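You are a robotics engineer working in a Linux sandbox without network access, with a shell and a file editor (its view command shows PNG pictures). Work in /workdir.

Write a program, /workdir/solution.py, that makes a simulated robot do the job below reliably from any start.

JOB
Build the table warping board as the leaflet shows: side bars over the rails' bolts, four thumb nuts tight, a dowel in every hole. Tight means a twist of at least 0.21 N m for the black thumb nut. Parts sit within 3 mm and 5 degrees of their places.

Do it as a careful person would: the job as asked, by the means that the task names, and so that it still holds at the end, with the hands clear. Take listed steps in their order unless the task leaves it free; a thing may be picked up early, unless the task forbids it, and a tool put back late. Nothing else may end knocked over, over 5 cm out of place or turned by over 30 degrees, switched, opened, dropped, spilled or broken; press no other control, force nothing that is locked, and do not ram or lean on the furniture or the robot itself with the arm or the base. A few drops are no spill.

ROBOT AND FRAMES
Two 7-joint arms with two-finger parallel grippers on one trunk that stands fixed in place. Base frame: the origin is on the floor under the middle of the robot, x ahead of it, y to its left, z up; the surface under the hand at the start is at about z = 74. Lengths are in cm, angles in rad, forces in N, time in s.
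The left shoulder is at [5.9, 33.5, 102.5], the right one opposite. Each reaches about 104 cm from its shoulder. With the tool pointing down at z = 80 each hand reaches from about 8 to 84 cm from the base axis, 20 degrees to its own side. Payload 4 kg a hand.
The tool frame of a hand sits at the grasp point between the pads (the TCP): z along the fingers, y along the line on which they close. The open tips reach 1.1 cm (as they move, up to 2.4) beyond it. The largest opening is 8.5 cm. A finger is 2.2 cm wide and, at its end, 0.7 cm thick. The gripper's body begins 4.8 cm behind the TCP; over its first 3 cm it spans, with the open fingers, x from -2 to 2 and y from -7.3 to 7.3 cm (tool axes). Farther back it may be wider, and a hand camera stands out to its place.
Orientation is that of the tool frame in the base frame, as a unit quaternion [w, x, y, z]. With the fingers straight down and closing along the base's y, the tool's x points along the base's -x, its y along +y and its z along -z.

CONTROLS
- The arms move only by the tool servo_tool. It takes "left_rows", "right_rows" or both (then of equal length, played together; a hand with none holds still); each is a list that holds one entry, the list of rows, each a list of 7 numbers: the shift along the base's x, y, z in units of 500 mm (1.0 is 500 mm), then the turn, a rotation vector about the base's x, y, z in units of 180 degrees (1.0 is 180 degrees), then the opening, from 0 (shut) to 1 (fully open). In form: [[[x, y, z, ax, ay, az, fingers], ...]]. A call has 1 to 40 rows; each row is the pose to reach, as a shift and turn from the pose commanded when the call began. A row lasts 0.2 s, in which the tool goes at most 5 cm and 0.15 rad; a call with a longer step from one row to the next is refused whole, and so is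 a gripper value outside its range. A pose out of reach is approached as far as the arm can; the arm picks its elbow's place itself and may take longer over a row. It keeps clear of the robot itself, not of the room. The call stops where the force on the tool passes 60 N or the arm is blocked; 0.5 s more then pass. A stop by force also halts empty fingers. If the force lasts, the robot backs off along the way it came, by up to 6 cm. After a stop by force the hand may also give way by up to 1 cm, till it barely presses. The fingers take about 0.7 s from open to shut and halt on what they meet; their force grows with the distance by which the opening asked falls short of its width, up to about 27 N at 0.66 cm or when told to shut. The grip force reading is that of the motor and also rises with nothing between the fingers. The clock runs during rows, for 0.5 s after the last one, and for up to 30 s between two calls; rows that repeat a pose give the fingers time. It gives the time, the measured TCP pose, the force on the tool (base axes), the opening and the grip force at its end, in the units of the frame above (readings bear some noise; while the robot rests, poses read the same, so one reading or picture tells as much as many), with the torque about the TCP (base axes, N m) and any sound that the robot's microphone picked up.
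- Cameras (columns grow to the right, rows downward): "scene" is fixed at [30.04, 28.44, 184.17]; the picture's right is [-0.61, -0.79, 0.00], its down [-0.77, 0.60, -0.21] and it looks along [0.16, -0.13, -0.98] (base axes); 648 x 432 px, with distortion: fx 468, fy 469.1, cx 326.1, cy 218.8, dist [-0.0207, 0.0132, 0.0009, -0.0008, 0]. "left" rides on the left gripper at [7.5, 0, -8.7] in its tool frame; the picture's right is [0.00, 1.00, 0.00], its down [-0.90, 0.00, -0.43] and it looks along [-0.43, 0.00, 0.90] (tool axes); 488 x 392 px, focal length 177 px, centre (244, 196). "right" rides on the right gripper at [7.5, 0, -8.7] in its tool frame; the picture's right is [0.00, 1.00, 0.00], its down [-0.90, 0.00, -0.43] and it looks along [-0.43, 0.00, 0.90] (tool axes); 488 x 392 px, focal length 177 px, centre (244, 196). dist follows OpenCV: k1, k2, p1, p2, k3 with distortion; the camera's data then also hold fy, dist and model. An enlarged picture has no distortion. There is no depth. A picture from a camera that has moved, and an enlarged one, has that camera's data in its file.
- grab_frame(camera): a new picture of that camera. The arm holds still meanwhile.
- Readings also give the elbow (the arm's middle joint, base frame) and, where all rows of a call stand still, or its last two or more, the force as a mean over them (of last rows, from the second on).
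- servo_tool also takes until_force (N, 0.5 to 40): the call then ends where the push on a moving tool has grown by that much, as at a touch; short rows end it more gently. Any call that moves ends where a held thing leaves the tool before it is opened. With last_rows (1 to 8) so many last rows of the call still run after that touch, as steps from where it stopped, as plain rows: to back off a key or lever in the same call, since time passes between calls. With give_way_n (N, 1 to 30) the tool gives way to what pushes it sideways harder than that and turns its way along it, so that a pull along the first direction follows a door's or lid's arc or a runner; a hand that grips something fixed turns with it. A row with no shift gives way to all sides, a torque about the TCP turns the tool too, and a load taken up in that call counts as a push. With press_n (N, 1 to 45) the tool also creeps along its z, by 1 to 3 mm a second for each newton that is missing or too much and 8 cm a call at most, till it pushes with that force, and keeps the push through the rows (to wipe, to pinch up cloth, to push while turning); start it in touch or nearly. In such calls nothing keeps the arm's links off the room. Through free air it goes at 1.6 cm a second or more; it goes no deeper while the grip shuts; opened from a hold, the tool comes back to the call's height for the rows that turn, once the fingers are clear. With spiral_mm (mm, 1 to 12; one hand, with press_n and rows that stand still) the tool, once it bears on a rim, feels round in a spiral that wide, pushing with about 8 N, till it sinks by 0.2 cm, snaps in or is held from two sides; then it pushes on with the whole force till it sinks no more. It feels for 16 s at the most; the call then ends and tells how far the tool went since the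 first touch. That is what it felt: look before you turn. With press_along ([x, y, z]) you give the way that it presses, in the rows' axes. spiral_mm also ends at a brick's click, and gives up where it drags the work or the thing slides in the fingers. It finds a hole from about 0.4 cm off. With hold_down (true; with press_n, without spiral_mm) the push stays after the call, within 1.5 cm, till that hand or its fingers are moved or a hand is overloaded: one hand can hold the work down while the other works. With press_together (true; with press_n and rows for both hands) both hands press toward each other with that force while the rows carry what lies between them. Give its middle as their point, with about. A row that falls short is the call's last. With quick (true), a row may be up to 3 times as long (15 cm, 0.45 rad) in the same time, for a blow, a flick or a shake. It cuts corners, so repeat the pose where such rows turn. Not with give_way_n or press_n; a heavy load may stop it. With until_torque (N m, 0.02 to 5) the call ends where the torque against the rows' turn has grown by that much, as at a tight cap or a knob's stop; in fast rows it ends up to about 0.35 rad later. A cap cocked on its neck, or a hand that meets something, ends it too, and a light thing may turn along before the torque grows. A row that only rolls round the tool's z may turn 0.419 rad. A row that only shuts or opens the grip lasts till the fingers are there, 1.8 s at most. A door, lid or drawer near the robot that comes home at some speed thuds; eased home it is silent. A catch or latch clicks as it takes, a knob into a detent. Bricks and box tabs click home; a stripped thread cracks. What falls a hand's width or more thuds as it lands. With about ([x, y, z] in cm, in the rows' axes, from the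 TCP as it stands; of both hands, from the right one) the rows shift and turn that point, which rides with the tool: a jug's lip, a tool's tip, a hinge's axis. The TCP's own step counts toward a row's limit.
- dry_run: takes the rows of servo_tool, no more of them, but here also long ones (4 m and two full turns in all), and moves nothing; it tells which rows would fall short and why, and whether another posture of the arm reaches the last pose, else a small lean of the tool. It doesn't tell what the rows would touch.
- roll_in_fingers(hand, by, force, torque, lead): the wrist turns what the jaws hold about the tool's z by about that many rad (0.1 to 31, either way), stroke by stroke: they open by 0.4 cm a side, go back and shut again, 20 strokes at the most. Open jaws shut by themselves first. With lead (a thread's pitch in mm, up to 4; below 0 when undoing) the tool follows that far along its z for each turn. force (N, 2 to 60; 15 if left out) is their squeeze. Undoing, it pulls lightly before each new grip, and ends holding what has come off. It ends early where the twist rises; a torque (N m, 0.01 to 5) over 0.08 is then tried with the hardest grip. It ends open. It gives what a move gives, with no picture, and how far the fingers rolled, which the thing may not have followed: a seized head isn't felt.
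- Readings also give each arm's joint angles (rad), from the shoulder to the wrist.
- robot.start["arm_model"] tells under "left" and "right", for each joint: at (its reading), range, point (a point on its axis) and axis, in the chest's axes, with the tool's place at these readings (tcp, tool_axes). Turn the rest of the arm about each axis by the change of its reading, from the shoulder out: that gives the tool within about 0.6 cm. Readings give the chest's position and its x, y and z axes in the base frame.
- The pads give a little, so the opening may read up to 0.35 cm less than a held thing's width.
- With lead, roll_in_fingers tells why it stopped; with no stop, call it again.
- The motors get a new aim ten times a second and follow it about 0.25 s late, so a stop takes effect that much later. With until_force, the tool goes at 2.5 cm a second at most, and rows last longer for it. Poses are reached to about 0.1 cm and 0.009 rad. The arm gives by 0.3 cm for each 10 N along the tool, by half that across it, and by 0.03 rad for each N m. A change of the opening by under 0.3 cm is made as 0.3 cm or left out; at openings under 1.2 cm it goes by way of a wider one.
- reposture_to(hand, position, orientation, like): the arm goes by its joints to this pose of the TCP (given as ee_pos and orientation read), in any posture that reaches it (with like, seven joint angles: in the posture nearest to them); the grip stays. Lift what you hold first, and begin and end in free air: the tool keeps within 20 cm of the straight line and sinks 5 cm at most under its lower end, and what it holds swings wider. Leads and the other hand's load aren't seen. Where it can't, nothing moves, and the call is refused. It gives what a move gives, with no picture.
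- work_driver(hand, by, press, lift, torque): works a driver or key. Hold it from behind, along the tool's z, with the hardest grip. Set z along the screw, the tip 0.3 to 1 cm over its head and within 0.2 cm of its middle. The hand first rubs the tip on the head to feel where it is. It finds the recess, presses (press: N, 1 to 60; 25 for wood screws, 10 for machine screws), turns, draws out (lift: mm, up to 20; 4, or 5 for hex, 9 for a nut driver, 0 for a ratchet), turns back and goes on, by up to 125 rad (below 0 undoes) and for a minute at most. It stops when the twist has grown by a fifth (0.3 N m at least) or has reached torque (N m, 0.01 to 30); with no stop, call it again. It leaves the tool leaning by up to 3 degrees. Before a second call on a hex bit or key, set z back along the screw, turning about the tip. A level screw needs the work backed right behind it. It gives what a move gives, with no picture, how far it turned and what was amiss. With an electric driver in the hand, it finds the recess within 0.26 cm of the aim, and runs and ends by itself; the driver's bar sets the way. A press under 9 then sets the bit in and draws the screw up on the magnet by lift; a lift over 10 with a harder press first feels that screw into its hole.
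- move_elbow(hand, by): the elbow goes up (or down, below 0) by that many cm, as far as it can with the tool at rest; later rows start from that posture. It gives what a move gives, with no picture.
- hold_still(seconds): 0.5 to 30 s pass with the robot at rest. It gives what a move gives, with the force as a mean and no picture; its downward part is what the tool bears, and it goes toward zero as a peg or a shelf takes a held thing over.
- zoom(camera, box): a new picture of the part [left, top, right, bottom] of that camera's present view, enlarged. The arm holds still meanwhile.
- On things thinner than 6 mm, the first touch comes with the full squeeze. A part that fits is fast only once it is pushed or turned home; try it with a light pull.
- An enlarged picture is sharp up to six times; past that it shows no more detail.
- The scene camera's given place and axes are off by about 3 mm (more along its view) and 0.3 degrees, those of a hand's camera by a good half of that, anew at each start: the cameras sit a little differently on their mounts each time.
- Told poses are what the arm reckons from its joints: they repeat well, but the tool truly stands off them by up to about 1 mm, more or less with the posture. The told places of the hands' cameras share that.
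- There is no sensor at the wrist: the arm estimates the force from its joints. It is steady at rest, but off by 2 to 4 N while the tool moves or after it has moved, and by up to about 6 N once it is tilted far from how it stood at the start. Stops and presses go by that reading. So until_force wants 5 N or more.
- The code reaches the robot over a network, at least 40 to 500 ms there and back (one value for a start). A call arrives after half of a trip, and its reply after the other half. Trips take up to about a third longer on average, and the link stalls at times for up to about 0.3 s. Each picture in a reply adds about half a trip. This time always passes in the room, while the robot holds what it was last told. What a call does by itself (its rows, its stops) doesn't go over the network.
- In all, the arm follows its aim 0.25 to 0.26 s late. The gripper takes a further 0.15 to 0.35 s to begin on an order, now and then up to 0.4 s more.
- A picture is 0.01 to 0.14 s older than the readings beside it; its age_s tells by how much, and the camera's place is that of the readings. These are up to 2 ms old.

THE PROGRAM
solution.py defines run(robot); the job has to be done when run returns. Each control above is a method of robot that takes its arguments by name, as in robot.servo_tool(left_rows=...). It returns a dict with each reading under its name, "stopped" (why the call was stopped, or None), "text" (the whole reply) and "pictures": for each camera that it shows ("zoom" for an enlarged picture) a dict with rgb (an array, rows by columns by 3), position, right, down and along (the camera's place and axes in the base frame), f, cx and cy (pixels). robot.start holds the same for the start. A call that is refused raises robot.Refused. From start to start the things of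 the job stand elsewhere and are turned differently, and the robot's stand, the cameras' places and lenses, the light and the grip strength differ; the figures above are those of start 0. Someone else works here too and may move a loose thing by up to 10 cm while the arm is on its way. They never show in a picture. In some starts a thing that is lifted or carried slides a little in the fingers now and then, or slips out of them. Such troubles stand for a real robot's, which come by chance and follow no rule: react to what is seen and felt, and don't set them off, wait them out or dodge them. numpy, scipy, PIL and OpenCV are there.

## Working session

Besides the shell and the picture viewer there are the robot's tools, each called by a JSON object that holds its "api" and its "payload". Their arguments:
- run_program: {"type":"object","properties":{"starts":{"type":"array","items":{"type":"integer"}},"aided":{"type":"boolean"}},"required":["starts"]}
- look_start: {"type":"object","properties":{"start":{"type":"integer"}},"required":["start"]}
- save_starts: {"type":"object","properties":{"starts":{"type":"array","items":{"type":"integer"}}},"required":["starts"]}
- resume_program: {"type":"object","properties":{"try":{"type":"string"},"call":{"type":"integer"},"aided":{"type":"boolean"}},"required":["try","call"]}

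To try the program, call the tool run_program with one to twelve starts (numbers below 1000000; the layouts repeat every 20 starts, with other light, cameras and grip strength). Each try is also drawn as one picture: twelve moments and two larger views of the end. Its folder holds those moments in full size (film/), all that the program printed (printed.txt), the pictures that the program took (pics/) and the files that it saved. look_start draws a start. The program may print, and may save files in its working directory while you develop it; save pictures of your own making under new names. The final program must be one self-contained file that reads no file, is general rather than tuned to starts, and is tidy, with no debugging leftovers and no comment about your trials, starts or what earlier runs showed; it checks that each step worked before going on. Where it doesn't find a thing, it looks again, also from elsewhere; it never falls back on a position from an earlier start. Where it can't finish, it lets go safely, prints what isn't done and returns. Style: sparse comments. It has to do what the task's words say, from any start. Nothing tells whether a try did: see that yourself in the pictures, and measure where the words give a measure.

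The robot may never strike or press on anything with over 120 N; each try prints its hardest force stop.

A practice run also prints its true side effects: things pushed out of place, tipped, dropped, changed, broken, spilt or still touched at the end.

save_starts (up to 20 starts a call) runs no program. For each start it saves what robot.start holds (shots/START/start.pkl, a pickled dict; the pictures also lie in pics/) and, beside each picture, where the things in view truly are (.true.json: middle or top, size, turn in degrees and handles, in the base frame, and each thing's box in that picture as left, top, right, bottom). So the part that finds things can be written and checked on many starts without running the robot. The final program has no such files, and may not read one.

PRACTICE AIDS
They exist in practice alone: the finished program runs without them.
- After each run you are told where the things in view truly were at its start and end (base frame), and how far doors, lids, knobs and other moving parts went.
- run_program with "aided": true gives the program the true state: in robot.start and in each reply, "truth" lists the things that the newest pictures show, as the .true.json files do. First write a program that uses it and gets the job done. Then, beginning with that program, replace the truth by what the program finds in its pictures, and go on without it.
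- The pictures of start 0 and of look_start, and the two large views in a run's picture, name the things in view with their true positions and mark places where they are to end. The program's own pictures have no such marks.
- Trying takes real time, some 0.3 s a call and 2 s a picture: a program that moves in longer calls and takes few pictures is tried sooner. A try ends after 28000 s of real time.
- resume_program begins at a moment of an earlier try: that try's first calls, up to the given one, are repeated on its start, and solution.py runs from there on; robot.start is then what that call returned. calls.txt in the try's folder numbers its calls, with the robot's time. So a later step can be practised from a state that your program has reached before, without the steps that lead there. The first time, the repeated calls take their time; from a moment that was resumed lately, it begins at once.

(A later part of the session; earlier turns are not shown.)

```bash
cd /workdir && cat src/a_core.py src/a_image.py
```

```text
"""Builds the table warping board: rails, side bars, thumb nuts, dowels. Lengths in cm, angles in rad."""
import itertools

import cv2
import numpy as np
from scipy import ndimage
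from scipy.optimize import least_squares
from scipy.spatial.distance import cdist
from scipy.spatial.transform import Rotation

PI = np.pi
UP = np.array([0.0, 0.0, 1.0])
FULL_OPENING = 8.5
WRIST_LENGTH = 31.0
PARKING = {"left": (32, 60, 108), "right": (34, -45, 108)}
EASY_POSTURE = [0.0, 0.2, 0.0, 1.6, 0.0, 1.3, 0.0]
CAMERA_PLACE = np.array([7.5, 0.0, -8.8])
CAMERA_AXES = Rotation.from_euler("y", -0.4445).as_matrix() @ np.array([[0, -1, 0], [1, 0, 0], [0, 0, 1.0]])


class Trouble(Exception):
    """A step did not work out as it should."""


def wrap(angle, period=2 * PI):
    return (angle + period / 2) % period - period / 2


def unit(angle):
    return np.array([np.cos(angle), np.sin(angle), 0.0])


def normalised(vectors):
    return vectors / np.maximum(np.linalg.norm(vectors, axis=-1, keepdims=True), 1e-9)


def about_z(angle):
    return Rotation.from_euler("z", angle).as_matrix()


def at_height(point, z):
    return np.array([point[0], point[1], z], float)


def tool_axes(angles):
    """Axes of a tool that points down at angles (yaw, pitch, roll) = 0."""
    return Rotation.from_euler("ZYX", angles).as_matrix() @ np.diag([-1.0, 1.0, -1.0])


def tool_angles(axes, near_yaw):
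    yaw, pitch, roll = Rotation.from_matrix(axes @ np.diag([-1.0, 1.0, -1.0])).as_euler("ZYX")
    return np.array([near_yaw + wrap(yaw - near_yaw), pitch, roll])


def circle(count):
    return np.array([unit(angle) for angle in np.linspace(0, 2 * PI, count, endpoint=False)])


def plane_grid(centre, half, step):
    """Points of a level patch; rows run along x and columns along y."""
    half = np.broadcast_to(half, 2)
    x, y = np.meshgrid(*(np.arange(-h, h + 1e-6, step) for h in half), indexing="ij")
    return np.stack([x, y, 0 * x], -1) + centre


def apart(a, b):
    """Level distance."""
    return np.linalg.norm(np.asarray(a)[..., :2] - np.asarray(b)[..., :2], axis=-1)


def tip_depth(opening):
    """How far the fingertips reach beyond the TCP."""
    return np.interp(opening, [2.0, 3.4, 4.6, 6.0, 8.5], [2.41, 2.3, 2.16, 1.9, 1.07])


def facing(point, distance, angles, ahead=1.5):
    """The tool pose that has the point that far beyond the TCP and a little toward the camera."""
    return np.r_[point - tool_axes(angles) @ [ahead, 0, distance], angles]


class Pose:
    def __init__(self, pos, axes):
        self.pos, self.axes = np.array(pos, float), np.array(axes, float)

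    @classmethod
    def flat(cls, pos, yaw):
        return cls(pos, about_z(yaw))

    def __call__(self, points):
        return self.pos + np.asarray(points, float) @ self.axes.T

    def __mul__(self, other):
        return Pose(self(other.pos), self.axes @ other.axes)

    def inverse(self):
        return Pose(-self.pos @ self.axes, self.axes.T)

    def nudged(self, change):
        return self * Pose(change[:3], Rotation.from_rotvec(change[3:]).as_matrix())

    @property
    def yaw(self):
        return np.arctan2(self.axes[1, 0], self.axes[0, 0])

    @property
    def tilt(self):
        return np.arccos(min(abs(self.axes[2, 2]), 1.0))


class View:
    """A picture of a hand camera with the tool pose that it was taken from."""

    def __init__(self, picture, tcp, mount):
        self.rgb = np.asarray(picture["rgb"], np.float32)
        self.f = picture["f"]
        self.centre = np.array([picture["cx"], picture["cy"]])
        left, _, right = np.linalg.svd(np.stack([picture[k] for k in ("right", "down", "along")], 1))
        self.tool = left @ right @ CAMERA_AXES.T
        self.tcp = np.array(tcp, float)
        self.set_mount(mount)

    def set_mount(self, mount):
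        self.origin = self.tcp + self.tool @ (CAMERA_PLACE + mount[:3])
        self.axes = self.tool @ Rotation.from_rotvec(mount[3:]).as_matrix() @ CAMERA_AXES

    def project(self, points):
        local = (np.asarray(points, float) - self.origin) @ self.axes
        return self.centre + self.f * local[..., :2] / np.maximum(local[..., 2:], 1e-3)

    def rays(self, pixels):
        flat = (np.asarray(pixels, float) - self.centre) / self.f
        return np.concatenate([flat, np.ones_like(flat[..., :1])], -1) @ self.axes.T

    def on_plane(self, pixels, z):
        rays = self.rays(pixels)
        return self.origin + rays * ((z - self.origin[2]) / rays[..., 2])[..., None]

    def sample(self, points, image=None):
        """Colours where the points fall in the picture; NaN outside it."""
        pixels = (self.project(points) - 0.5).astype(np.float32)
        image = self.rgb if image is None else image
        return cv2.remap(image, pixels[..., 0], pixels[..., 1], cv2.INTER_LINEAR, borderValue=(np.nan,) * 4)

    def in_front(self, points):
        """Whether the points lie in the part of the picture that the gripper leaves free."""
        local = (points - self.origin) @ self.axes
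        return local[..., 1] < 0.13 * local[..., 2]

    def patch(self, z, step, half=45):
        """A level grid over what the picture shows."""
        width, height = self.rgb.shape[1::-1]
        return plane_grid(self.on_plane([width / 2, height / 3], z), min(half * 200 / self.f + 4, half), step)


class Arm:
    def __init__(self, robot, side):
        self.robot, self.side = robot, side
        model = robot.start["arm_model"][side]
        self.shoulder = np.array(robot.start["chest position"]) + np.array(model["point"][1])
        self.partner, self.calibrated = None, False
        self.roll_sign = -np.sign(np.dot(model["axis"][6], model["tool_axes"][2]))
        self.lens = robot.start["pictures"].get(side) or robot.grab_frame(camera=side)["pictures"][side]
        self.mount = np.zeros(6)
        self.read(robot.start)
        self.opening = min(self.width, FULL_OPENING)
        self.adopt()

    def read(self, reply):
        self.pos = np.array(reply[self.side + "_ee_pos"], float)
        w, x, y, z = reply[self.side + "_orientation"]
        self.axes = Rotation.from_quat([x, y, z, w]).as_matrix()
        self.force = np.array(reply[self.side + "_ft_force"], float)
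        self.width = reply[self.side + "_gripper_width"]
        self.joints = np.array(reply[self.side + "_joint angles"], float)
        self.angles = tool_angles(self.axes, self.easy_yaw(self.pos) + self.roll_sign * self.joints[6])
        self.reply = reply

    def adopt(self, share=1.0):
        """Draws the reckoned command toward the measured pose."""
        if share == 1.0:
            self.aim = np.r_[self.pos, self.angles]
        else:
            self.aim = self.aim + share * (np.r_[self.pos, self.angles] - self.aim)

    def easy_yaw(self, point):
        """The yaw at which the last joint is in the middle of its range."""
        return PI + np.arctan2(point[1] - self.shoulder[1], point[0] - self.shoulder[0])

    def yaw_near(self, point, yaw, period=2 * PI):
        easy = self.easy_yaw(point)
        return easy + wrap(yaw - easy, period)

    def reach_margin(self, point, angles=(0, 0, 0)):
        wrist = np.asarray(point, float) - WRIST_LENGTH * tool_axes(angles)[:, 2]
        span = np.linalg.norm(wrist - self.shoulder, axis=-1)
        return np.minimum(span - 24.5, 72.0 - span)

    def can_work(self, pose, height):
        """Whether the arm can come down to a pose from that height, clear of the trunk and of its partner."""
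        wrist = pose[:3] - WRIST_LENGTH * tool_axes(pose[3:])[:, 2]
        return (min(self.reach_margin(at_height(pose, z), pose[3:]) for z in (pose[2], height)) > 0.5
                and abs(pose[3] - self.easy_yaw(pose)) < 2.3
                and wrist[0] > 15 and apart(wrist, PARKING[self.partner.side]) > 15)

    def effort(self, pose):
        """Small where the wrist is at ease and the hand on its own side."""
        return 0.03 * abs(pose[3] - self.easy_yaw(pose)) + 0.005 * abs(pose[1] - self.shoulder[1])

    def pose_for(self, goal, held, near_yaw=None):
        """The pose that brings a held thing to its goal."""
        hand = goal * held.inverse()
        return np.r_[hand.pos, tool_angles(hand.axes, self.aim[3] if near_yaw is None else near_yaw)]

    def pose(self, pos=None, yaw=None, pitch=None, roll=None):
        pose = self.aim.copy()
        if pos is not None:
            pose[:3] = pos
        if yaw is not None:
            pose[3:] = yaw, 0.0, 0.0
        if pitch is not None:
            pose[4] = pitch
        if roll is not None:
            pose[5] = roll
        return pose

    def play(self, poses, **options):
        """One servo call through the poses, one a row."""
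        start = tool_axes(self.aim[3:])
        rows = [[*((pose[:3] - self.aim[:3]) / 50),
                 *(Rotation.from_matrix(tool_axes(pose[3:]) @ start.T).as_rotvec() / PI),
                 self.opening / FULL_OPENING] for pose in poses]
        reply = self.robot.servo_tool(**{self.side + "_rows": [np.array(rows).tolist()]}, **options)
        self.read(reply)
        self.aim = np.array(poses[-1], float)
        miss = np.r_[self.pos, self.angles] - self.aim
        arrived = not reply["stopped"] and np.linalg.norm(miss[:3]) < 0.6 and np.abs(miss[3:]).max() < 0.06
        self.adopt(0.15 if arrived and "press_n" not in options else 1.0)
        return arrived

    def follow(self, waypoints, speed=18.0, opening=None, rest=0, **options):
        """Straight legs through the waypoints; tells whether the last one was reached."""
        if opening is not None:
            self.opening = float(np.clip(opening, 0, FULL_OPENING))
        poses, last = [], self.aim
        for target in waypoints:
            step = target - last
            count = max(np.linalg.norm(step[:3]) / (0.2 * speed), np.abs(step[3:]).sum() / 0.14, 1)
            count = int(np.ceil(count - 1e-6))
            poses += [last + step * (k + 1) / count for k in range(count)]
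            last = target
        poses += [last] * rest
        while poses:
            count = 1
            while (count < min(40, len(poses)) and np.abs(poses[count][:3] - self.aim[:3]).max() < 48
                   and np.abs(poses[count][3:] - self.aim[3:]).sum() < 3.0):
                count += 1
            if not self.play(poses[:count], **options):
                return False
            poses = poses[count:]
        return True

    def move(self, pos=None, yaw=None, pitch=None, roll=None, **options):
        return self.follow([self.pose(pos, yaw, pitch, roll)], **options)

    def settle(self, target, points=((0, 0, 0),), tolerance=0.04, **options):
        """Comes at a pose afresh until friction leaves these points of the tool's frame close to their places."""
        self.go(target, **options)
        wanted = Pose(target[:3], tool_axes(target[3:]))(points)
        for count in range(8):
            if apart(self.hand(points), wanted).max() < tolerance * (1 + count / 6):
                break
            aim = self.aim + 0.3 * (target - np.r_[self.pos, self.angles])
            self.play([aim + [0.2, 0.2, 0.4, 0.03, 0, 0]] * 2 + [aim])
        log("settled", count, apart(self.hand(points), wanted).max().round(3))

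    def route(self, target, height):
        """Up to the height, across and down."""
        start, end = self.aim.copy(), target.copy()
        start[2], end[2] = max(start[2], height), max(end[2], height)
        return [b for a, b in zip((self.aim, start, end), (start, end, target)) if np.abs(b - a).max() > 1e-6] or [target]

    def unwind(self):
        """The shoulder joints can wind up against each other; this takes them back, high over the table."""
        if self.holds or np.abs(self.joints[[0, 2]]).max() < 2.2:
            return
        place = np.array([40, self.shoulder[1], 112])
        self.follow(self.route(self.pose(place, PI), place[2]))
        self.read(self.robot.reposture_to(hand=self.side, position=place.tolist(), orientation=[0, 1, 0, 0],
                                          like=EASY_POSTURE))
        self.adopt()
        log("unwound", self.joints)

    def park(self):
        place = PARKING[self.side]
        if np.linalg.norm(self.pos - place) > 6:
            self.unwind()
            self.follow(self.route(self.pose(place, PI), 100))
        if np.linalg.norm(self.pos - place) > 10:
            raise Trouble(f"the {self.side} arm cannot get out of the way")

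    def travel(self, target, height, **options):
        """Only one arm works at a time."""
        self.partner.park()
        if height:
            self.unwind()
        return self.follow(self.route(target, height), **options)

    def grip(self, opening):
        self.move(opening=opening)

    @property
    def hand(self):
        return Pose(self.pos, self.axes)

    @property
    def holds(self):
        return self.width > self.opening + 0.5

    def go(self, target, height=0.0, **options):
        if not self.travel(target, height, **options):
            raise Trouble(f"the {self.side} hand did not get where it should ({self.reply['stopped'] or 'out of reach'})")

    def lower(self, place, speed=1.5, force=6):
        """Goes down to a place or height unless a touch stops it twice in one spot; gives the height that is left."""
        place = at_height(self.aim, place) if np.isscalar(place) else place
        for _ in range(4):
            before = self.pos[2]
            if self.move(place, speed=speed, until_force=force) or before - self.pos[2] < 0.12:
                break
        return self.pos[2] - place[2]

    def rise(self, by, **options):
        return self.move(self.aim[:3] + by * UP, **{"speed": 8, **options})

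    def check_hold(self, width, name):
        if abs(self.width - width) > 0.4 or "left the tool" in (self.reply.get("stopped") or ""):
            raise Trouble(f"the {name} is not in the fingers")

    def viewpoint(self, point, distance, yaw=None, ahead=1.5):
        """The most upright pose within reach that has the point in plain view, that far beyond the TCP."""
        yaw = self.easy_yaw(point) if yaw is None else yaw
        poses = [facing(point, distance, (yaw, pitch, 0), ahead) for pitch in (0, 0.15, -0.15, 0.3, -0.3, 0.45, 0.6)]
        return max(poses, key=lambda pose: min(self.reach_margin(pose[:3], pose[3:]), 0.5))

    def look(self, points=None, margin=0.0):
        """A picture, enlarged around the points where they are given."""
        if points is None:
            return View(self.robot.grab_frame(camera=self.side)["pictures"][self.side], self.pos, self.mount)
        points = (np.reshape(points, (-1, 1, 3)) + margin * circle(8)).reshape(-1, 3)
        local = (self.hand.inverse()(points) - CAMERA_PLACE) @ CAMERA_AXES
        pixels = [self.lens["cx"], self.lens["cy"]] + self.lens["f"] * local[:, :2] / np.maximum(local[:, 2:], 1.0)
        half = np.array(self.lens["rgb"].shape[1::-1]) / 2
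        low, high = np.clip(pixels.min(0), 0, 2 * half), np.clip(pixels.max(0), 0, 2 * half)
        size = half * np.clip(np.max((high - low) / (2 * half)), 1 / 6, 0.99)
        middle = np.clip((low + high) / 2, size, 2 * half - size)
        reply = self.robot.zoom(camera=self.side, box=np.r_[middle - size, middle + size].tolist())
        return View(reply["pictures"]["zoom"], self.pos, self.mount)


def blurred(image, sigma):
    return cv2.GaussianBlur(image, (0, 0), sigma)


def brightness(rgb):
    return np.log(rgb.mean(-1) + 6)


def redness(rgb):
    return np.log((rgb[..., 0] + 4) / (rgb[..., 1] + 4))


def greenness(rgb):
    """High on the table, near zero on grey things, whatever the colour cast."""
    return np.log((rgb[..., 1] + 4) ** 2 / ((rgb[..., 0] + 4) * (rgb[..., 2] + 4)))


def wood_light(rgb):
    """Highest on the upper faces of the rails and bars."""
    return rgb[..., 0] - 0.6 * rgb[..., 1]


def paleness(rgb):
    """Higher on the dowels than on their rack, also in glaring light."""
    return np.log(0.3 * rgb[..., 1] + 0.7 * rgb[..., 2] + 6)


def tint(rgb):
    """Colour as brightness and two hues, scaled so that 1 is a clear difference."""
    return np.stack([brightness(rgb) / 0.25, redness(rgb) / 0.14, greenness(rgb) / 0.22], -1)


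def pick_pixels(image, pixels):
    pixels = (pixels - 0.5).astype(np.float32)
    return cv2.remap(image, pixels[..., 0], pixels[..., 1], cv2.INTER_LINEAR, borderMode=cv2.BORDER_REPLICATE)


def outline(view, skin, pitch):
    """Points on the outline of a convex body and their outward directions in the picture."""
    pixels = view.project(skin)
    hull = cv2.convexHull(pixels.astype(np.float32), returnPoints=False).ravel()
    points, normals = [], []
    for a, b in zip(hull, np.roll(hull, -1)):
        count = int(np.linalg.norm(skin[b] - skin[a]) / pitch) + 1
        points += [skin[a] + (k + 0.5) / count * (skin[b] - skin[a]) for k in range(count)]
        side = pixels[b] - pixels[a]
        normals += [np.array([side[1], -side[0]]) / (np.linalg.norm(side) + 1e-9)] * count
    return np.array(points), np.array(normals)


def ring_mean(image, inner, outer):
    size = int(np.ceil(outer))
    distance = np.hypot(*np.mgrid[-size:size + 1, -size:size + 1])
    kernel = ((distance >= inner) & (distance <= outer)).astype(np.float32)
    return cv2.filter2D(image.astype(np.float32), -1, kernel / kernel.sum())


def shifted_round(image, radius, count):
    """For each cell, the values on a circle around it."""
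    return np.stack([np.roll(image, np.round(radius * way[:2]).astype(int), (0, 1)) for way in circle(count)])


def peaks(image, threshold, spacing):
    cells = np.argwhere((image == ndimage.maximum_filter(image, spacing)) & (image > threshold))
    return tuple(cells[np.argsort(-image[tuple(cells.T)])].T)


def summit(values, offsets):
    """Where each row of values peaks, and whether that is a true peak."""
    best = 1 + values[:, 1:-1].argmax(1)
    before, top, after = (values[np.arange(len(best)), best + k] for k in (-1, 0, 1))
    shift = np.clip(0.5 * (before - after) / np.minimum(before - 2 * top + after, -1e-6), -0.5, 0.5)
    return offsets[best] + shift * (offsets[1] - offsets[0]), top >= np.maximum(before, after)


def slopes(profiles, offsets, blur):
    sigma = max(blur / (offsets[1] - offsets[0]), 1)
    return ndimage.gaussian_filter1d(np.nan_to_num(profiles), sigma, 1, order=1, mode="nearest")


def steepest(profiles, offsets, blur):
    """Where each profile rises most steeply, and whether that can be trusted."""
    found, good = summit(slopes(profiles, offsets, blur), offsets)
    return found, good & np.isfinite(profiles).all(1)


def soften(errors):
    """Keeps stray edge points from pulling a fit."""
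    return np.sign(errors) * np.sqrt(np.log1p(errors ** 2))


def fit_circle(view, image, centre, radius, search):
    """The level circle near the centre where the image rises going outward, and the share of it that shows."""
    pixel = np.linalg.norm(view.origin - centre) / view.f
    around = circle(40)
    spots = plane_grid(centre, search, 0.06).reshape(-1, 1, 3)
    inner, outer = (view.sample(spots + (radius + gap) * around, image) for gap in (-0.1, 0.1))
    rise = np.nan_to_num(outer - inner)
    centre = spots[np.argmax(np.clip(rise, None, np.percentile(rise, 97)).mean(1)), 0]
    for reach in (0.16, 0.1):
        offsets = np.linspace(-1, 1, 31) * (reach + pixel)
        profiles = view.sample(centre + around[:, None] * (radius + offsets)[:, None], image)
        found, good = steepest(profiles, offsets, 1.2 * pixel)
        good &= profiles[:, -6:].mean(1) - profiles[:, :6].mean(1) > 0.08
        ways = np.c_[around[:, :2], np.ones(40)][good]
        fit = least_squares(lambda v: np.r_[soften((ways @ v - found[good]) / 0.03), v / [1, 1, 0.02]], np.zeros(3))
        centre = centre + [*fit.x[:2], 0]
    return centre, np.sum(np.abs(ways @ fit.x - found[good]) < 0.03 + 0.5 * pixel) / 40


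def colour_steps(colours, pixels, normals, offsets):
    """How sharply the colour changes along the normals."""
    profiles = pick_pixels(colours, pixels[:, None] + offsets[:, None] * normals[:, None])
    return np.linalg.norm(slopes(profiles, offsets, 1.3), axis=-1) / (offsets[1] - offsets[0])


def fit_body(views, edges, start, freedom, reaches, change=(0,) * 6):
    """Refines a pose by the colour steps along edges(view, pose); freedom is the expected size of its errors.

    Each of several views may be a little off. Also gives the least share of the edges that a view bears out."""
    freedom = np.r_[freedom, np.full(2 * len(views), 0.04 if len(views) > 1 else 0.0005)]
    pose, change = start.nudged(change), np.r_[change, np.zeros(2 * len(views))]
    colours = [tint(blurred(view.rgb, 0.8)) for view in views]
    for reach in reaches:
        seen = []
        for view, image, shift in zip(views, colours, change[6:].reshape(-1, 2)):
            points, normals = edges(view, pose)
            scale = view.f / np.linalg.norm(view.origin - points.mean(0))
            pixels = view.project(points) + scale * shift
            offsets = np.linspace(-1, 1, 41) * (reach * scale + 1.5)
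            steps = colour_steps(image, pixels, normals, offsets)
            found, good = summit(steps, offsets)
            good &= steps.max(1) > 0.08
            seen.append((view, pose.inverse()(points), normals, pixels + found[:, None] * normals, scale, good))

        def errors(values):
            trial, shifts = start.nudged(values[:6]), values[6:].reshape(-1, 2)
            return [np.sum(((view.project(trial(points)) - pixels) / scale + shift) * normals, 1)[good]
                    for (view, points, normals, pixels, scale, good), shift in zip(seen, shifts)]

        change = least_squares(lambda v: np.r_[soften(np.concatenate(errors(v)) / (0.3 * reach)), v / freedom],
                               change, x_scale=freedom, max_nfev=25).x
        pose = start.nudged(change[:6])
    return pose, min(np.sum(np.abs(error) < 0.06) / len(entry[1]) for entry, error in zip(seen, errors(change)))
```

```bash
cd /workdir && cat src/f_plan.py src/g_bench.py src/k_run.py src/z_debug.py
```

```text
# Places in the frame of the head rail; the bolts are listed in the order in which they get their nuts.
FOOT_PLACE = Pose.flat([0, -24, 0], 0)
BAR_PLACES = {"right": Pose.flat([16, -12, 0], PI / 2), "left": Pose.flat([-16, -12, 0], PI / 2)}
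BOLTS = (("head", "right"), ("foot", "right"), ("head", "left"), ("foot", "left"))
SHAPES = {"head": HEAD, "right": BAR, "left": BAR, "foot": FOOT}
TABLE, BOARD = 74.0, 0.6


def bolt_place(rail, bar):
    return np.array([16.0 if bar == "right" else -16.0, 0.0 if rail == "head" else -24.0, THICK])


class Ground:
    """Where the table has been seen bare."""
    STEP = 0.25

    def __init__(self, z):
        self.grid = plane_grid([50, 10, z], (45, 75), self.STEP)
        self.bare = np.zeros(self.grid.shape[:2], bool)

    def add(self, view):
        near = np.linalg.norm(self.grid - view.origin, axis=-1) < 70
        self.bare |= ndimage.binary_opening(near & bare_table(view, self.grid, 0.8), iterations=2)

    def room(self, head):
        """Distance from each cell to what is not bare (below zero inside), once the head rail is away."""
        local = np.abs(head.inverse()(self.grid))
        bare = self.bare | (local[..., 0] < HEAD.length / 2 + 1.0) & (local[..., 1] < 3.6)
        specks, count = ndimage.label(~bare)
        bare |= np.isin(specks, np.flatnonzero(np.bincount(specks.ravel(), minlength=count) < 30))
        return self.STEP * (ndimage.distance_transform_edt(bare) - ndimage.distance_transform_edt(~bare))

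    def backdrop(self, head, x):
        """What stands beyond x, as cylinders that rise steeply from its edge."""
        points, depth = self.grid[::8, ::8], -self.room(head)[::8, ::8]
        near = (points[..., 0] > x) & (depth > 0) & (depth < 14)
        return cylinders(points[near] + (1 + 2 * depth[near, None]) * UP, 1.2)

    def at(self, image, points):
        cells = np.round((points[..., :2] - self.grid[0, 0, :2]) / self.STEP).astype(int)
        return image[np.clip(cells[..., 0], 0, image.shape[0] - 1), np.clip(cells[..., 1], 0, image.shape[1] - 1)]


def choose_site(ground, head, dowels, arms):
    """The pose of the head rail that leaves most room around the board and has all bolts within reach."""
    lines = (([-16, 0], [16, 0], 4.0), ([-16, -24], [16, -24], 3.0), ([16, -24], [16, 0], 2.8),
             ([-16, -24], [-16, 0], 2.7), ([-17.5, -25.5], [17.5, -25.5], 1.2), ([17.5, -25.5], [17.5, 1.5], 1.2),
             ([-17.5, -25.5], [-17.5, 1.5], 1.2), ([16, -14], [16, -10], 4.2))
    spots = np.vstack([np.linspace([*a, 0], [*b, 0], 17) for a, b, _ in lines])
    needs, room = np.repeat([need for _, _, need in lines], 17), ground.room(head)
    bolts = np.array([bolt_place(*bolt) for bolt in BOLTS])
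    handles = np.array([[0, 0, 0], FOOT_PLACE.pos] + [place.pos for place in BAR_PLACES.values()])

    def spare(places, yaw):
        def world(points):
            return places[:, None] + points @ about_z(yaw).T

        margins = [(ground.at(room, world(spots)) - needs).min(1),
                   np.max([arm.reach_margin(world(bolts) + 2.7 * UP) for arm in arms], 0).min(1),
                   arms[0].reach_margin(world(handles) + 3 * UP).min(1)]
        if len(dowels):
            margins.append(apart(world(np.vstack([bolts, handles]))[:, :, None], dowels).min((1, 2)) - 7.8)
        return np.min(margins, 0)

    if spare(head.pos[None], head.yaw)[0] > 0.6 and abs(wrap(head.yaw + PI / 2)) < 0.4 and head.tilt < 0.015:
        return Pose.flat(head.pos, head.yaw)
    places = plane_grid([55, 15, ground.grid[0, 0, 2]], (15, 22), 0.5).reshape(-1, 3)
    options = []
    for yaw in np.linspace(-0.3, 0.3, 21) - PI / 2:
        margin = spare(places, yaw)
        worth = np.minimum(margin, 1.5) - 0.02 * apart(places, head.pos) - abs(yaw + PI / 2)
        options.append((worth.max(), Pose.flat(places[worth.argmax()], yaw)))
    return max(options, key=lambda option: option[0])[1]


def hand_skin(opening):
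    """Points on the fingers, knuckles, body and camera, from the middle of the fingertips."""
    jaw = opening / 2
    boxes = [(-1.1, 1.1, jaw, jaw + 0.7, 0, 0), (-1.1, 1.1, jaw, jaw + 1.35, 0.65, 2.8),
             (-1.4, 1.4, jaw, jaw + 3.2, 3.9, 4.7), (-2, 2, 0, jaw + 4, 5.5, 6.4), (-2, 2, 0, 7.0, 7.2, 11),
             (-5.5, -3, 0, 1.7, 10.3, 14), (6.3, 9.9, 0, 1.6, 10.4, 13), (-3.8, 3.8, 0, 3.8, 11.9, 18)]
    points = []
    for x0, x1, y0, y1, low, high in boxes:
        spans = [np.linspace(a, b, int((b - a) / step) + 2) for a, b, step in ((x0, x1, 1), (y0, y1, 1), (low, high, 2))]
        points += [(x, side * y, -h) for x, y, h in itertools.product(*spans) for side in (-1, 1)
                   if x in (x0, x1) or y in (y0, y1) or h == low]
    return np.unique(points, axis=0)


def room_at(points, obstacles, headroom):
    """For each point, the level gap to the upright cylinders (x, y, radius, top) that come up to its height."""
    obstacles = obstacles[obstacles[:, 3] + headroom > points[:, 2].min()]
    gaps = cdist(points[:, :2], obstacles[:, :2]) - obstacles[:, 2]
    return np.where(points[:, 2:] < obstacles[:, 3] + headroom, gaps, np.inf).min(1, initial=5.0)


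def clearance(skin, tips, angles, obstacles, headroom=0.4):
    """Level gap between the hand and the obstacles as it comes straight down."""
    return room_at(tips + skin @ tool_axes(angles).T, obstacles[apart(obstacles, tips) < 22], headroom).min()


def detours(start, end):
    """The straight way and ways that swing out to either side of it, but not toward the table's edge."""
    way = end - start
    aside = np.r_[unit(np.arctan2(way[1], way[0]) + PI / 2), 0, 0, 0]
    turns = [start + share * way + swing * aside for share in (0.0, 0.25, 0.5) for swing in (-20, -12, -6, 6, 12, 20)]
    return [[end]] + [[turn, end] for turn in turns if turn[0] > min(start[0], end[0], 36)]


def low_route(waypoints, body, obstacles):
    """Poses along the waypoints that keep the body (points in the tool's frame) just clear of all that is under it."""
    poses = [waypoints[0]]
    for a, b in zip(waypoints, waypoints[1:]):
        count = int(max(apart(a, b) / 2.0, np.abs(b - a)[3:].sum() / 0.1)) + 1
        poses += list(np.linspace(a, b, count + 1)[1:])
    poses = np.array(poses)
    for pose in poses:
        points = at_height(pose, 0) + body @ tool_axes(pose[3:]).T
        near = obstacles[apart(obstacles, pose) < apart(points, pose).max() + 4]
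        under = np.where(cdist(points[:, :2], near[:, :2]) < near[:, 2] + 1.0, near[:, 3], 0)
        pose[2] = (under.max(1, initial=TABLE + 1.2) - points[:, 2]).max() + 1.0
    poses[:, 2] = ndimage.maximum_filter1d(poses[:, 2], 3)
    return poses


def cylinders(tops, radius):
    tops = np.reshape(tops, (-1, 3))
    return np.c_[tops[:, :2], np.full(len(tops), radius), tops[:, 2]]


CLEAR_HEIGHT = 90.5
LOOKOUTS = np.array([(44, 45), (44, 15), (44, -20), (58, 45), (58, 15), (58, -20), (32, 15), (34, -16), (34, 50),
                     (44, 68), (44, -42)], float)
RACK_TOP = TABLE + RACK_FOOT + DOWEL_LENGTH


def attempt(step, recover, tries):
    """Runs a step until it goes through without trouble."""
    for count in range(tries):
        try:
            if count:
                recover()
            return step()
        except Trouble as trouble:
            log("TROUBLE", trouble)
            if count == tries - 1:
                raise


class Bench:
    """The two arms and what is known of the things on the table."""

    def __init__(self, robot):
        self.robot = robot
        self.arms = self.left, self.right = Arm(robot, "left"), Arm(robot, "right")
        self.left.partner, self.right.partner = self.right, self.left
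        self.beams = {}
        self.rack, self.rack_body = np.zeros((0, 3)), np.zeros((0, 3))
        self.standing, self.nuts, self.backdrop = np.zeros((0, 3)), np.zeros((0, 3)), np.zeros((0, 4))

    def nearest_arm(self, point):
        return max(self.arms, key=lambda arm: min(arm.reach_margin(point), 6) + 2 * arm.calibrated
                   - 0.01 * apart(arm.pos, point))

    def lookout(self, place):
        """Takes a hand high over a place, or as near to that as it gets."""
        arm = self.left if place[1] > 0 else self.right
        arm.travel(arm.pose(at_height(place, 108), PI), 100, opening=FULL_OPENING)
        return arm

    def lookouts(self, near):
        """Takes a hand to one lookout after the other, the nearest first."""
        for place in LOOKOUTS[np.argsort(apart(LOOKOUTS, near))]:
            yield self.lookout(place)

    def let_go(self):
        """Sets down whatever the hands hold and takes them up."""
        for arm in self.arms:
            if arm.holds:
                arm.move(rest=5)
            if arm.holds:
                arm.lower(TABLE + 2.7, speed=2.5)
                arm.grip(arm.width + 1.2)
            if arm.pos[2] < CLEAR_HEIGHT:
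                arm.rise(CLEAR_HEIGHT - arm.aim[2])

    def carry(self, arm, load, routes, skip=None):
        """Takes the load (points in the tool's frame) by the lowest of the routes, so that it could not fall far."""
        width, obstacles = arm.width, self.obstacles(skip)
        body = np.vstack([np.reshape(load, (-1, 3)), hand_skin(width) + tip_depth(width) * UP])
        routes = [low_route([arm.aim, *route], body, obstacles) for route in routes]
        poses = min(routes, key=lambda poses: np.sum(poses[:, 2] - poses[:, 2].min() + 4)
                    + 100 * sum(arm.reach_margin(pose[:3], pose[3:]) < 0 for pose in poses))
        log("carry", len(poses), poses[:, 2].round(1).tolist())
        for leg, speed in ((poses[:1], 5), (poses[1:], 12)):
            arrived = arm.follow(leg, speed=speed)
            arm.check_hold(width, "load")
            if not arrived:
                raise Trouble("a load met something on its way")

    def pick_out(self, name, views):
        """The best match for a beam in the pictures that is not one of the other beams."""
        shape = SHAPES[name]
        taken = [pose(SHAPES[other].spine()) for other, pose in self.beams.items() if other != name]
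        found = [result for view in views for result in find_beams(view, shape, TABLE + BOARD / 2)]
        for score, pose in sorted(found, key=lambda result: -result[0]):
            spine = pose(shape.spine())[:, None]
            if score > 0.7 and all(np.median(apart(spine, other).min(1)) > 2 for other in taken):
                return pose
        return None

    def measure(self, arm, name, pose):
        """A beam's exact pose from close above, or None if it is not there."""
        shape = SHAPES[name]
        arm.go(arm.viewpoint(pose(THICK * UP), 16, arm.yaw_near(pose.pos, pose.yaw + PI / 2, PI)), CLEAR_HEIGHT)
        view = arm.look(pose(shape.corners), 2.0)
        return fit_beam(view, shape, pose)

    def locate(self, name):
        """Looks for a beam where it was last seen, then all around."""
        last = self.beams.get(name)
        pose = last and self.measure(self.left, name, last)
        lookouts = self.lookouts(last.pos if last else LOOKOUTS[0])
        while pose is None:
            arm = next(lookouts, None)
            if arm is None:
                raise Trouble(f"the {SHAPES[name].name} is nowhere to be seen")
            guess = self.pick_out(name, [arm.look()])
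            pose = guess and self.measure(self.left, name, guess)
        log("located", name, pose.pos.round(3).tolist(), np.degrees(pose.yaw).round(2), round(pose.tilt, 3))
        self.beams[name] = pose
        return pose

    def measure_frame(self, arm, bars=tuple(BAR_PLACES), wide=False):
        """Measures the rails and these bars against each other in one picture; tells whether all were there."""
        head = self.beams["head"]
        yaw = arm.yaw_near(head.pos, head.yaw + PI / 2, PI)
        arm.go(arm.viewpoint(head([0, -12, THICK]), 27, yaw, 3.5), CLEAR_HEIGHT, opening=FULL_OPENING)
        view = arm.look(np.vstack([head(HEAD.corners), (head * FOOT_PLACE)(FOOT.corners)]), 1.5)
        names, poses, found = ("head", "foot", *bars), {}, True
        for name in names:
            shape, pose = SHAPES[name], self.beams[name]
            pose = Pose.flat(pose.pos, pose.yaw)
            pose = best_near(view, shape, best_near(view, shape, pose, 3.0, 0.3) if wide else pose)
            poses[name], inliers = fit_edges([view], shape, pose, LEVEL, shape.uppermost if bars else None)
            found &= borne_out(shape, inliers, len(self.standing) > 0) and abs(poses[name].pos[2] - TABLE) < 0.45
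        if found:
            level = np.mean([poses[name].pos[2] for name in bars or names])
            for name, pose in poses.items():
                self.beams[name] = fit_edges([view], SHAPES[name], Pose.flat(at_height(pose.pos, level), pose.yaw),
                                             LEVEL * [1, 1, 0.01, 1, 1, 1], SHAPES[name].uppermost, (0.15, 0.1))[0]
        head = self.beams["head"]
        log("frame", found, head.pos.round(2).tolist(), np.degrees(head.yaw).round(2), *[(name, (head.inverse() * self.beams[name]).pos[:2].round(2).tolist(), float(np.degrees(wrap(self.beams[name].yaw - head.yaw, PI / 2)).round(2))) for name in names[1:]])
        return found

    def follow_frame(self):
        """Finds the joined frame anew."""
        arm = self.nearest_arm(self.beams["head"]([0, -12, 30]))
        if self.measure_frame(arm) or self.measure_frame(arm, wide=True):
            return
        before = self.beams["head"]
        change = self.locate("head") * before.inverse()
        self.beams.update({name: change * self.beams[name] for name in ("foot", *BAR_PLACES)})
        if not self.measure_frame(arm, wide=True):
            raise Trouble("the frame is not where it was")

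    def foot_errors(self):
        """How far the foot rail's bolts are off their places, along and across the head rail."""
        bolts = [[16, 0, 0], [-16, 0, 0]]
        return np.abs((self.beams["head"].inverse() * self.beams["foot"])(bolts) - FOOT_PLACE(bolts)).max(0)[:2]

    def survey(self):
        """Gets a first idea of where everything is; gives the pictures."""
        views = [View(arm.lens, arm.pos, arm.mount) for arm in self.arms]
        views += [self.lookout(place).look() for place in LOOKOUTS[2::-1]]
        for name in SHAPES:
            pose = self.pick_out(name, views[3:])
            if pose is not None:
                self.beams[name] = pose
        return views

    def around(self, point, distance, half):
        """Pictures of a place from three sides."""
        arm, views = self.nearest_arm(point + distance * UP), []
        pose = arm.viewpoint(point, distance)
        for shift in ((0, 0, 0), (-8, 7, 0), (-8, -7, 0)):
            arm.travel(pose + np.r_[tool_axes((pose[3], 0, 0)) @ shift, 0, 0, 0], CLEAR_HEIGHT, opening=FULL_OPENING)
            views.append(arm.look(point, half))
        return views

    def scan_rack(self, centre):
        """Notes the dowels that stand around a place, apart from those in the frame."""
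        for _ in range(2):
            centre = at_height(centre, RACK_TOP)
            tops = spot_standing_dowels(self.around(centre, 19, 14), centre, 16)
            if self.beams.get("foot") and len(self.standing):
                tops = tops[np.any(np.abs(self.beams["head"].inverse()(tops) - [0, -12, 0])[:, :2] > [18, 14], 1)]
            self.rack = tops[apart(tops, np.median(tops, 0)) < 15] if len(tops) else tops
            log("rack", len(self.rack), self.rack[:, :2].round(1).tolist())
            if not len(self.rack) or apart(self.rack.mean(0), centre) < 7:
                break
            centre = self.rack.mean(0)
        for a, b in itertools.combinations_with_replacement(self.rack, 2):
            if apart(a, b) < 7 and apart(self.rack_body, (a + b) / 2).min(initial=9) > 1:
                self.rack_body = np.vstack([self.rack_body, at_height((a + b) / 2, TABLE + 2.6)])

    def find_rack(self):
        """Looks for the rack where it was last seen, then all around."""
        last = self.rack_body.mean(0) if len(self.rack_body) else LOOKOUTS[2]
        for place in (last, *LOOKOUTS[np.argsort(apart(LOOKOUTS, last))]):
            self.scan_rack(place)
            if len(self.rack):
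                return
        raise Trouble("no dowel is to be seen")

    def spot_nuts(self, arm):
        """Notes what looks like a nut in enlarged pictures from where the hand is."""
        for ahead, aside in itertools.product((11, -5), (-9, 9)):
            view = arm.look(at_height(arm.pos + [ahead, aside, 0], TABLE), 12)
            for point, score in zip(*spot_nuts(view, TABLE + 1.8)):
                if score > 0.8 and apart(self.nuts, point).min(initial=9) > 2:
                    log("nut?", point, score)
                    self.nuts = np.vstack([self.nuts, point])

    def obstacles(self, skip=None):
        """Everything known as upright cylinders."""
        parts = [self.dowels(), self.backdrop, cylinders(self.rack_body, 2.7),
                 cylinders(self.nuts + 0.2 * UP, NUT_RADIUS + 0.2)]
        for name, pose in self.beams.items():
            if name != skip:
                parts.append(cylinders(pose(SHAPES[name].spine()), 2.1))
                if name not in BAR_PLACES:
                    parts.append(cylinders(pose([[x, 0, THICK + NUT_HEIGHT] for x in (-16, 16)]), NUT_RADIUS))
        return np.vstack(parts)

    def dowels(self):
        return cylinders(np.vstack([self.rack, self.standing]), DOWEL_RADIUS + 0.05)


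def run(robot):
    bench = Bench(robot)
    steps = (("the frame", FrameWork(bench).build), ("the thumb nuts", NutWork(bench).fit_all),
             ("the dowels", DowelWork(bench).fill_all))
    for index, (_, step) in enumerate(steps):
        try:
            step()
        except (Trouble, robot.Refused) as trouble:
            print(f"Not done: {', '.join(name for name, _ in steps[index:])} ({trouble}).")
            break
    for step in (bench.let_go, bench.left.park, bench.right.park):
        try:
            step()
        except (Trouble, robot.Refused) as trouble:
            print(f"Not done: clearing the hands away ({trouble}).")


# ---- debug only
import pickle as _pk, time as _tm
np.set_printoptions(suppress=True, precision=2, linewidth=200)
_n = [0]
_log = open('log.txt', 'w', buffering=1)
_print = print
def log(*a): _print(*a, file=_log)
def print(*a): log('>>', *a); _print(*a)
_calls = [0]
def dump(view, name=''):
    d = dict(view.__dict__); d['rgb'] = d['rgb'].astype(np.uint8)
    _pk.dump(d, open(f'v{_n[0]:03d}{name}.pkl', 'wb')); _n[0] += 1
_read = Arm.read
def _rd(self, reply):
    _read(self, reply)
    extra = [l for l in reply['text'].split('\n') if not l.startswith(('left_', 'right_', 'chest', 'clock', 'left joints', 'right joints'))]
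    log(f"  [{reply['clock']:.0f}] {self.side[0]}", self.pos, np.degrees(self.angles).round(1), 'F', self.force, 'M', reply[self.side+'_moment'], 'w', self.width, 'j', self.joints.round(1), reply['stopped'] or '', *extra)
Arm.read = _rd
_look = Arm.look
def _lk(self, *a, **k):
    v = _look(self, *a, **k); log('  view', _n[0]); dump(v); return v
Arm.look = _lk
def save_state(bench, **more):
    d = dict(beams={k: (p.pos, p.axes) for k, p in bench.beams.items()}, rack=bench.rack, rack_body=bench.rack_body, backdrop=bench.backdrop, standing=bench.standing, nuts=bench.nuts, mounts=[a.mount for a in bench.arms], cal=[a.calibrated for a in bench.arms], **more)
    _pk.dump(d, open(f'state{_calls[0]:04d}.pkl', 'wb')); log('STATE', _calls[0])
def load_state(bench, d):
    bench.beams.update({k: Pose(*p) for k, p in d['beams'].items()})
    bench.rack, bench.standing, bench.nuts = (np.array(d[k], float).reshape(-1, 3) for k in ('rack', 'standing', 'nuts'))
    bench.rack_body = np.array(d.get('rack_body', []), float).reshape(-1, 3)
    bench.backdrop = np.array(d.get('backdrop', []), float).reshape(-1, 4)
    for a, m, c in zip(bench.arms, d['mounts'], d['cal']): a.mount, a.calibrated = np.array(m), c
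class _Count:
    def __init__(self, robot): self._r = robot
    def __getattr__(self, k):
        v = getattr(self._r, k)
        if k in ('start', 'Refused'): return v
        def f(**a):
            _calls[0] += 1
            return v(**a)
        return f
_init = Bench.__init__
def _bi(self, robot): _init(self, _Count(robot))
Bench.__init__ = _bi
def _wrap(cls, name, **extra):
    f = getattr(cls, name)
    def g(self, *a):
        save_state(self.bench, step=name, args=a, **{k: getattr(self, k) for k in extra})
        return f(self, *a)
    setattr(cls, name, g)
_wrap(NutWork, 'fit_all'); _wrap(NutWork, 'fit', brought=1); _wrap(DowelWork, 'fill', filled=1)
```

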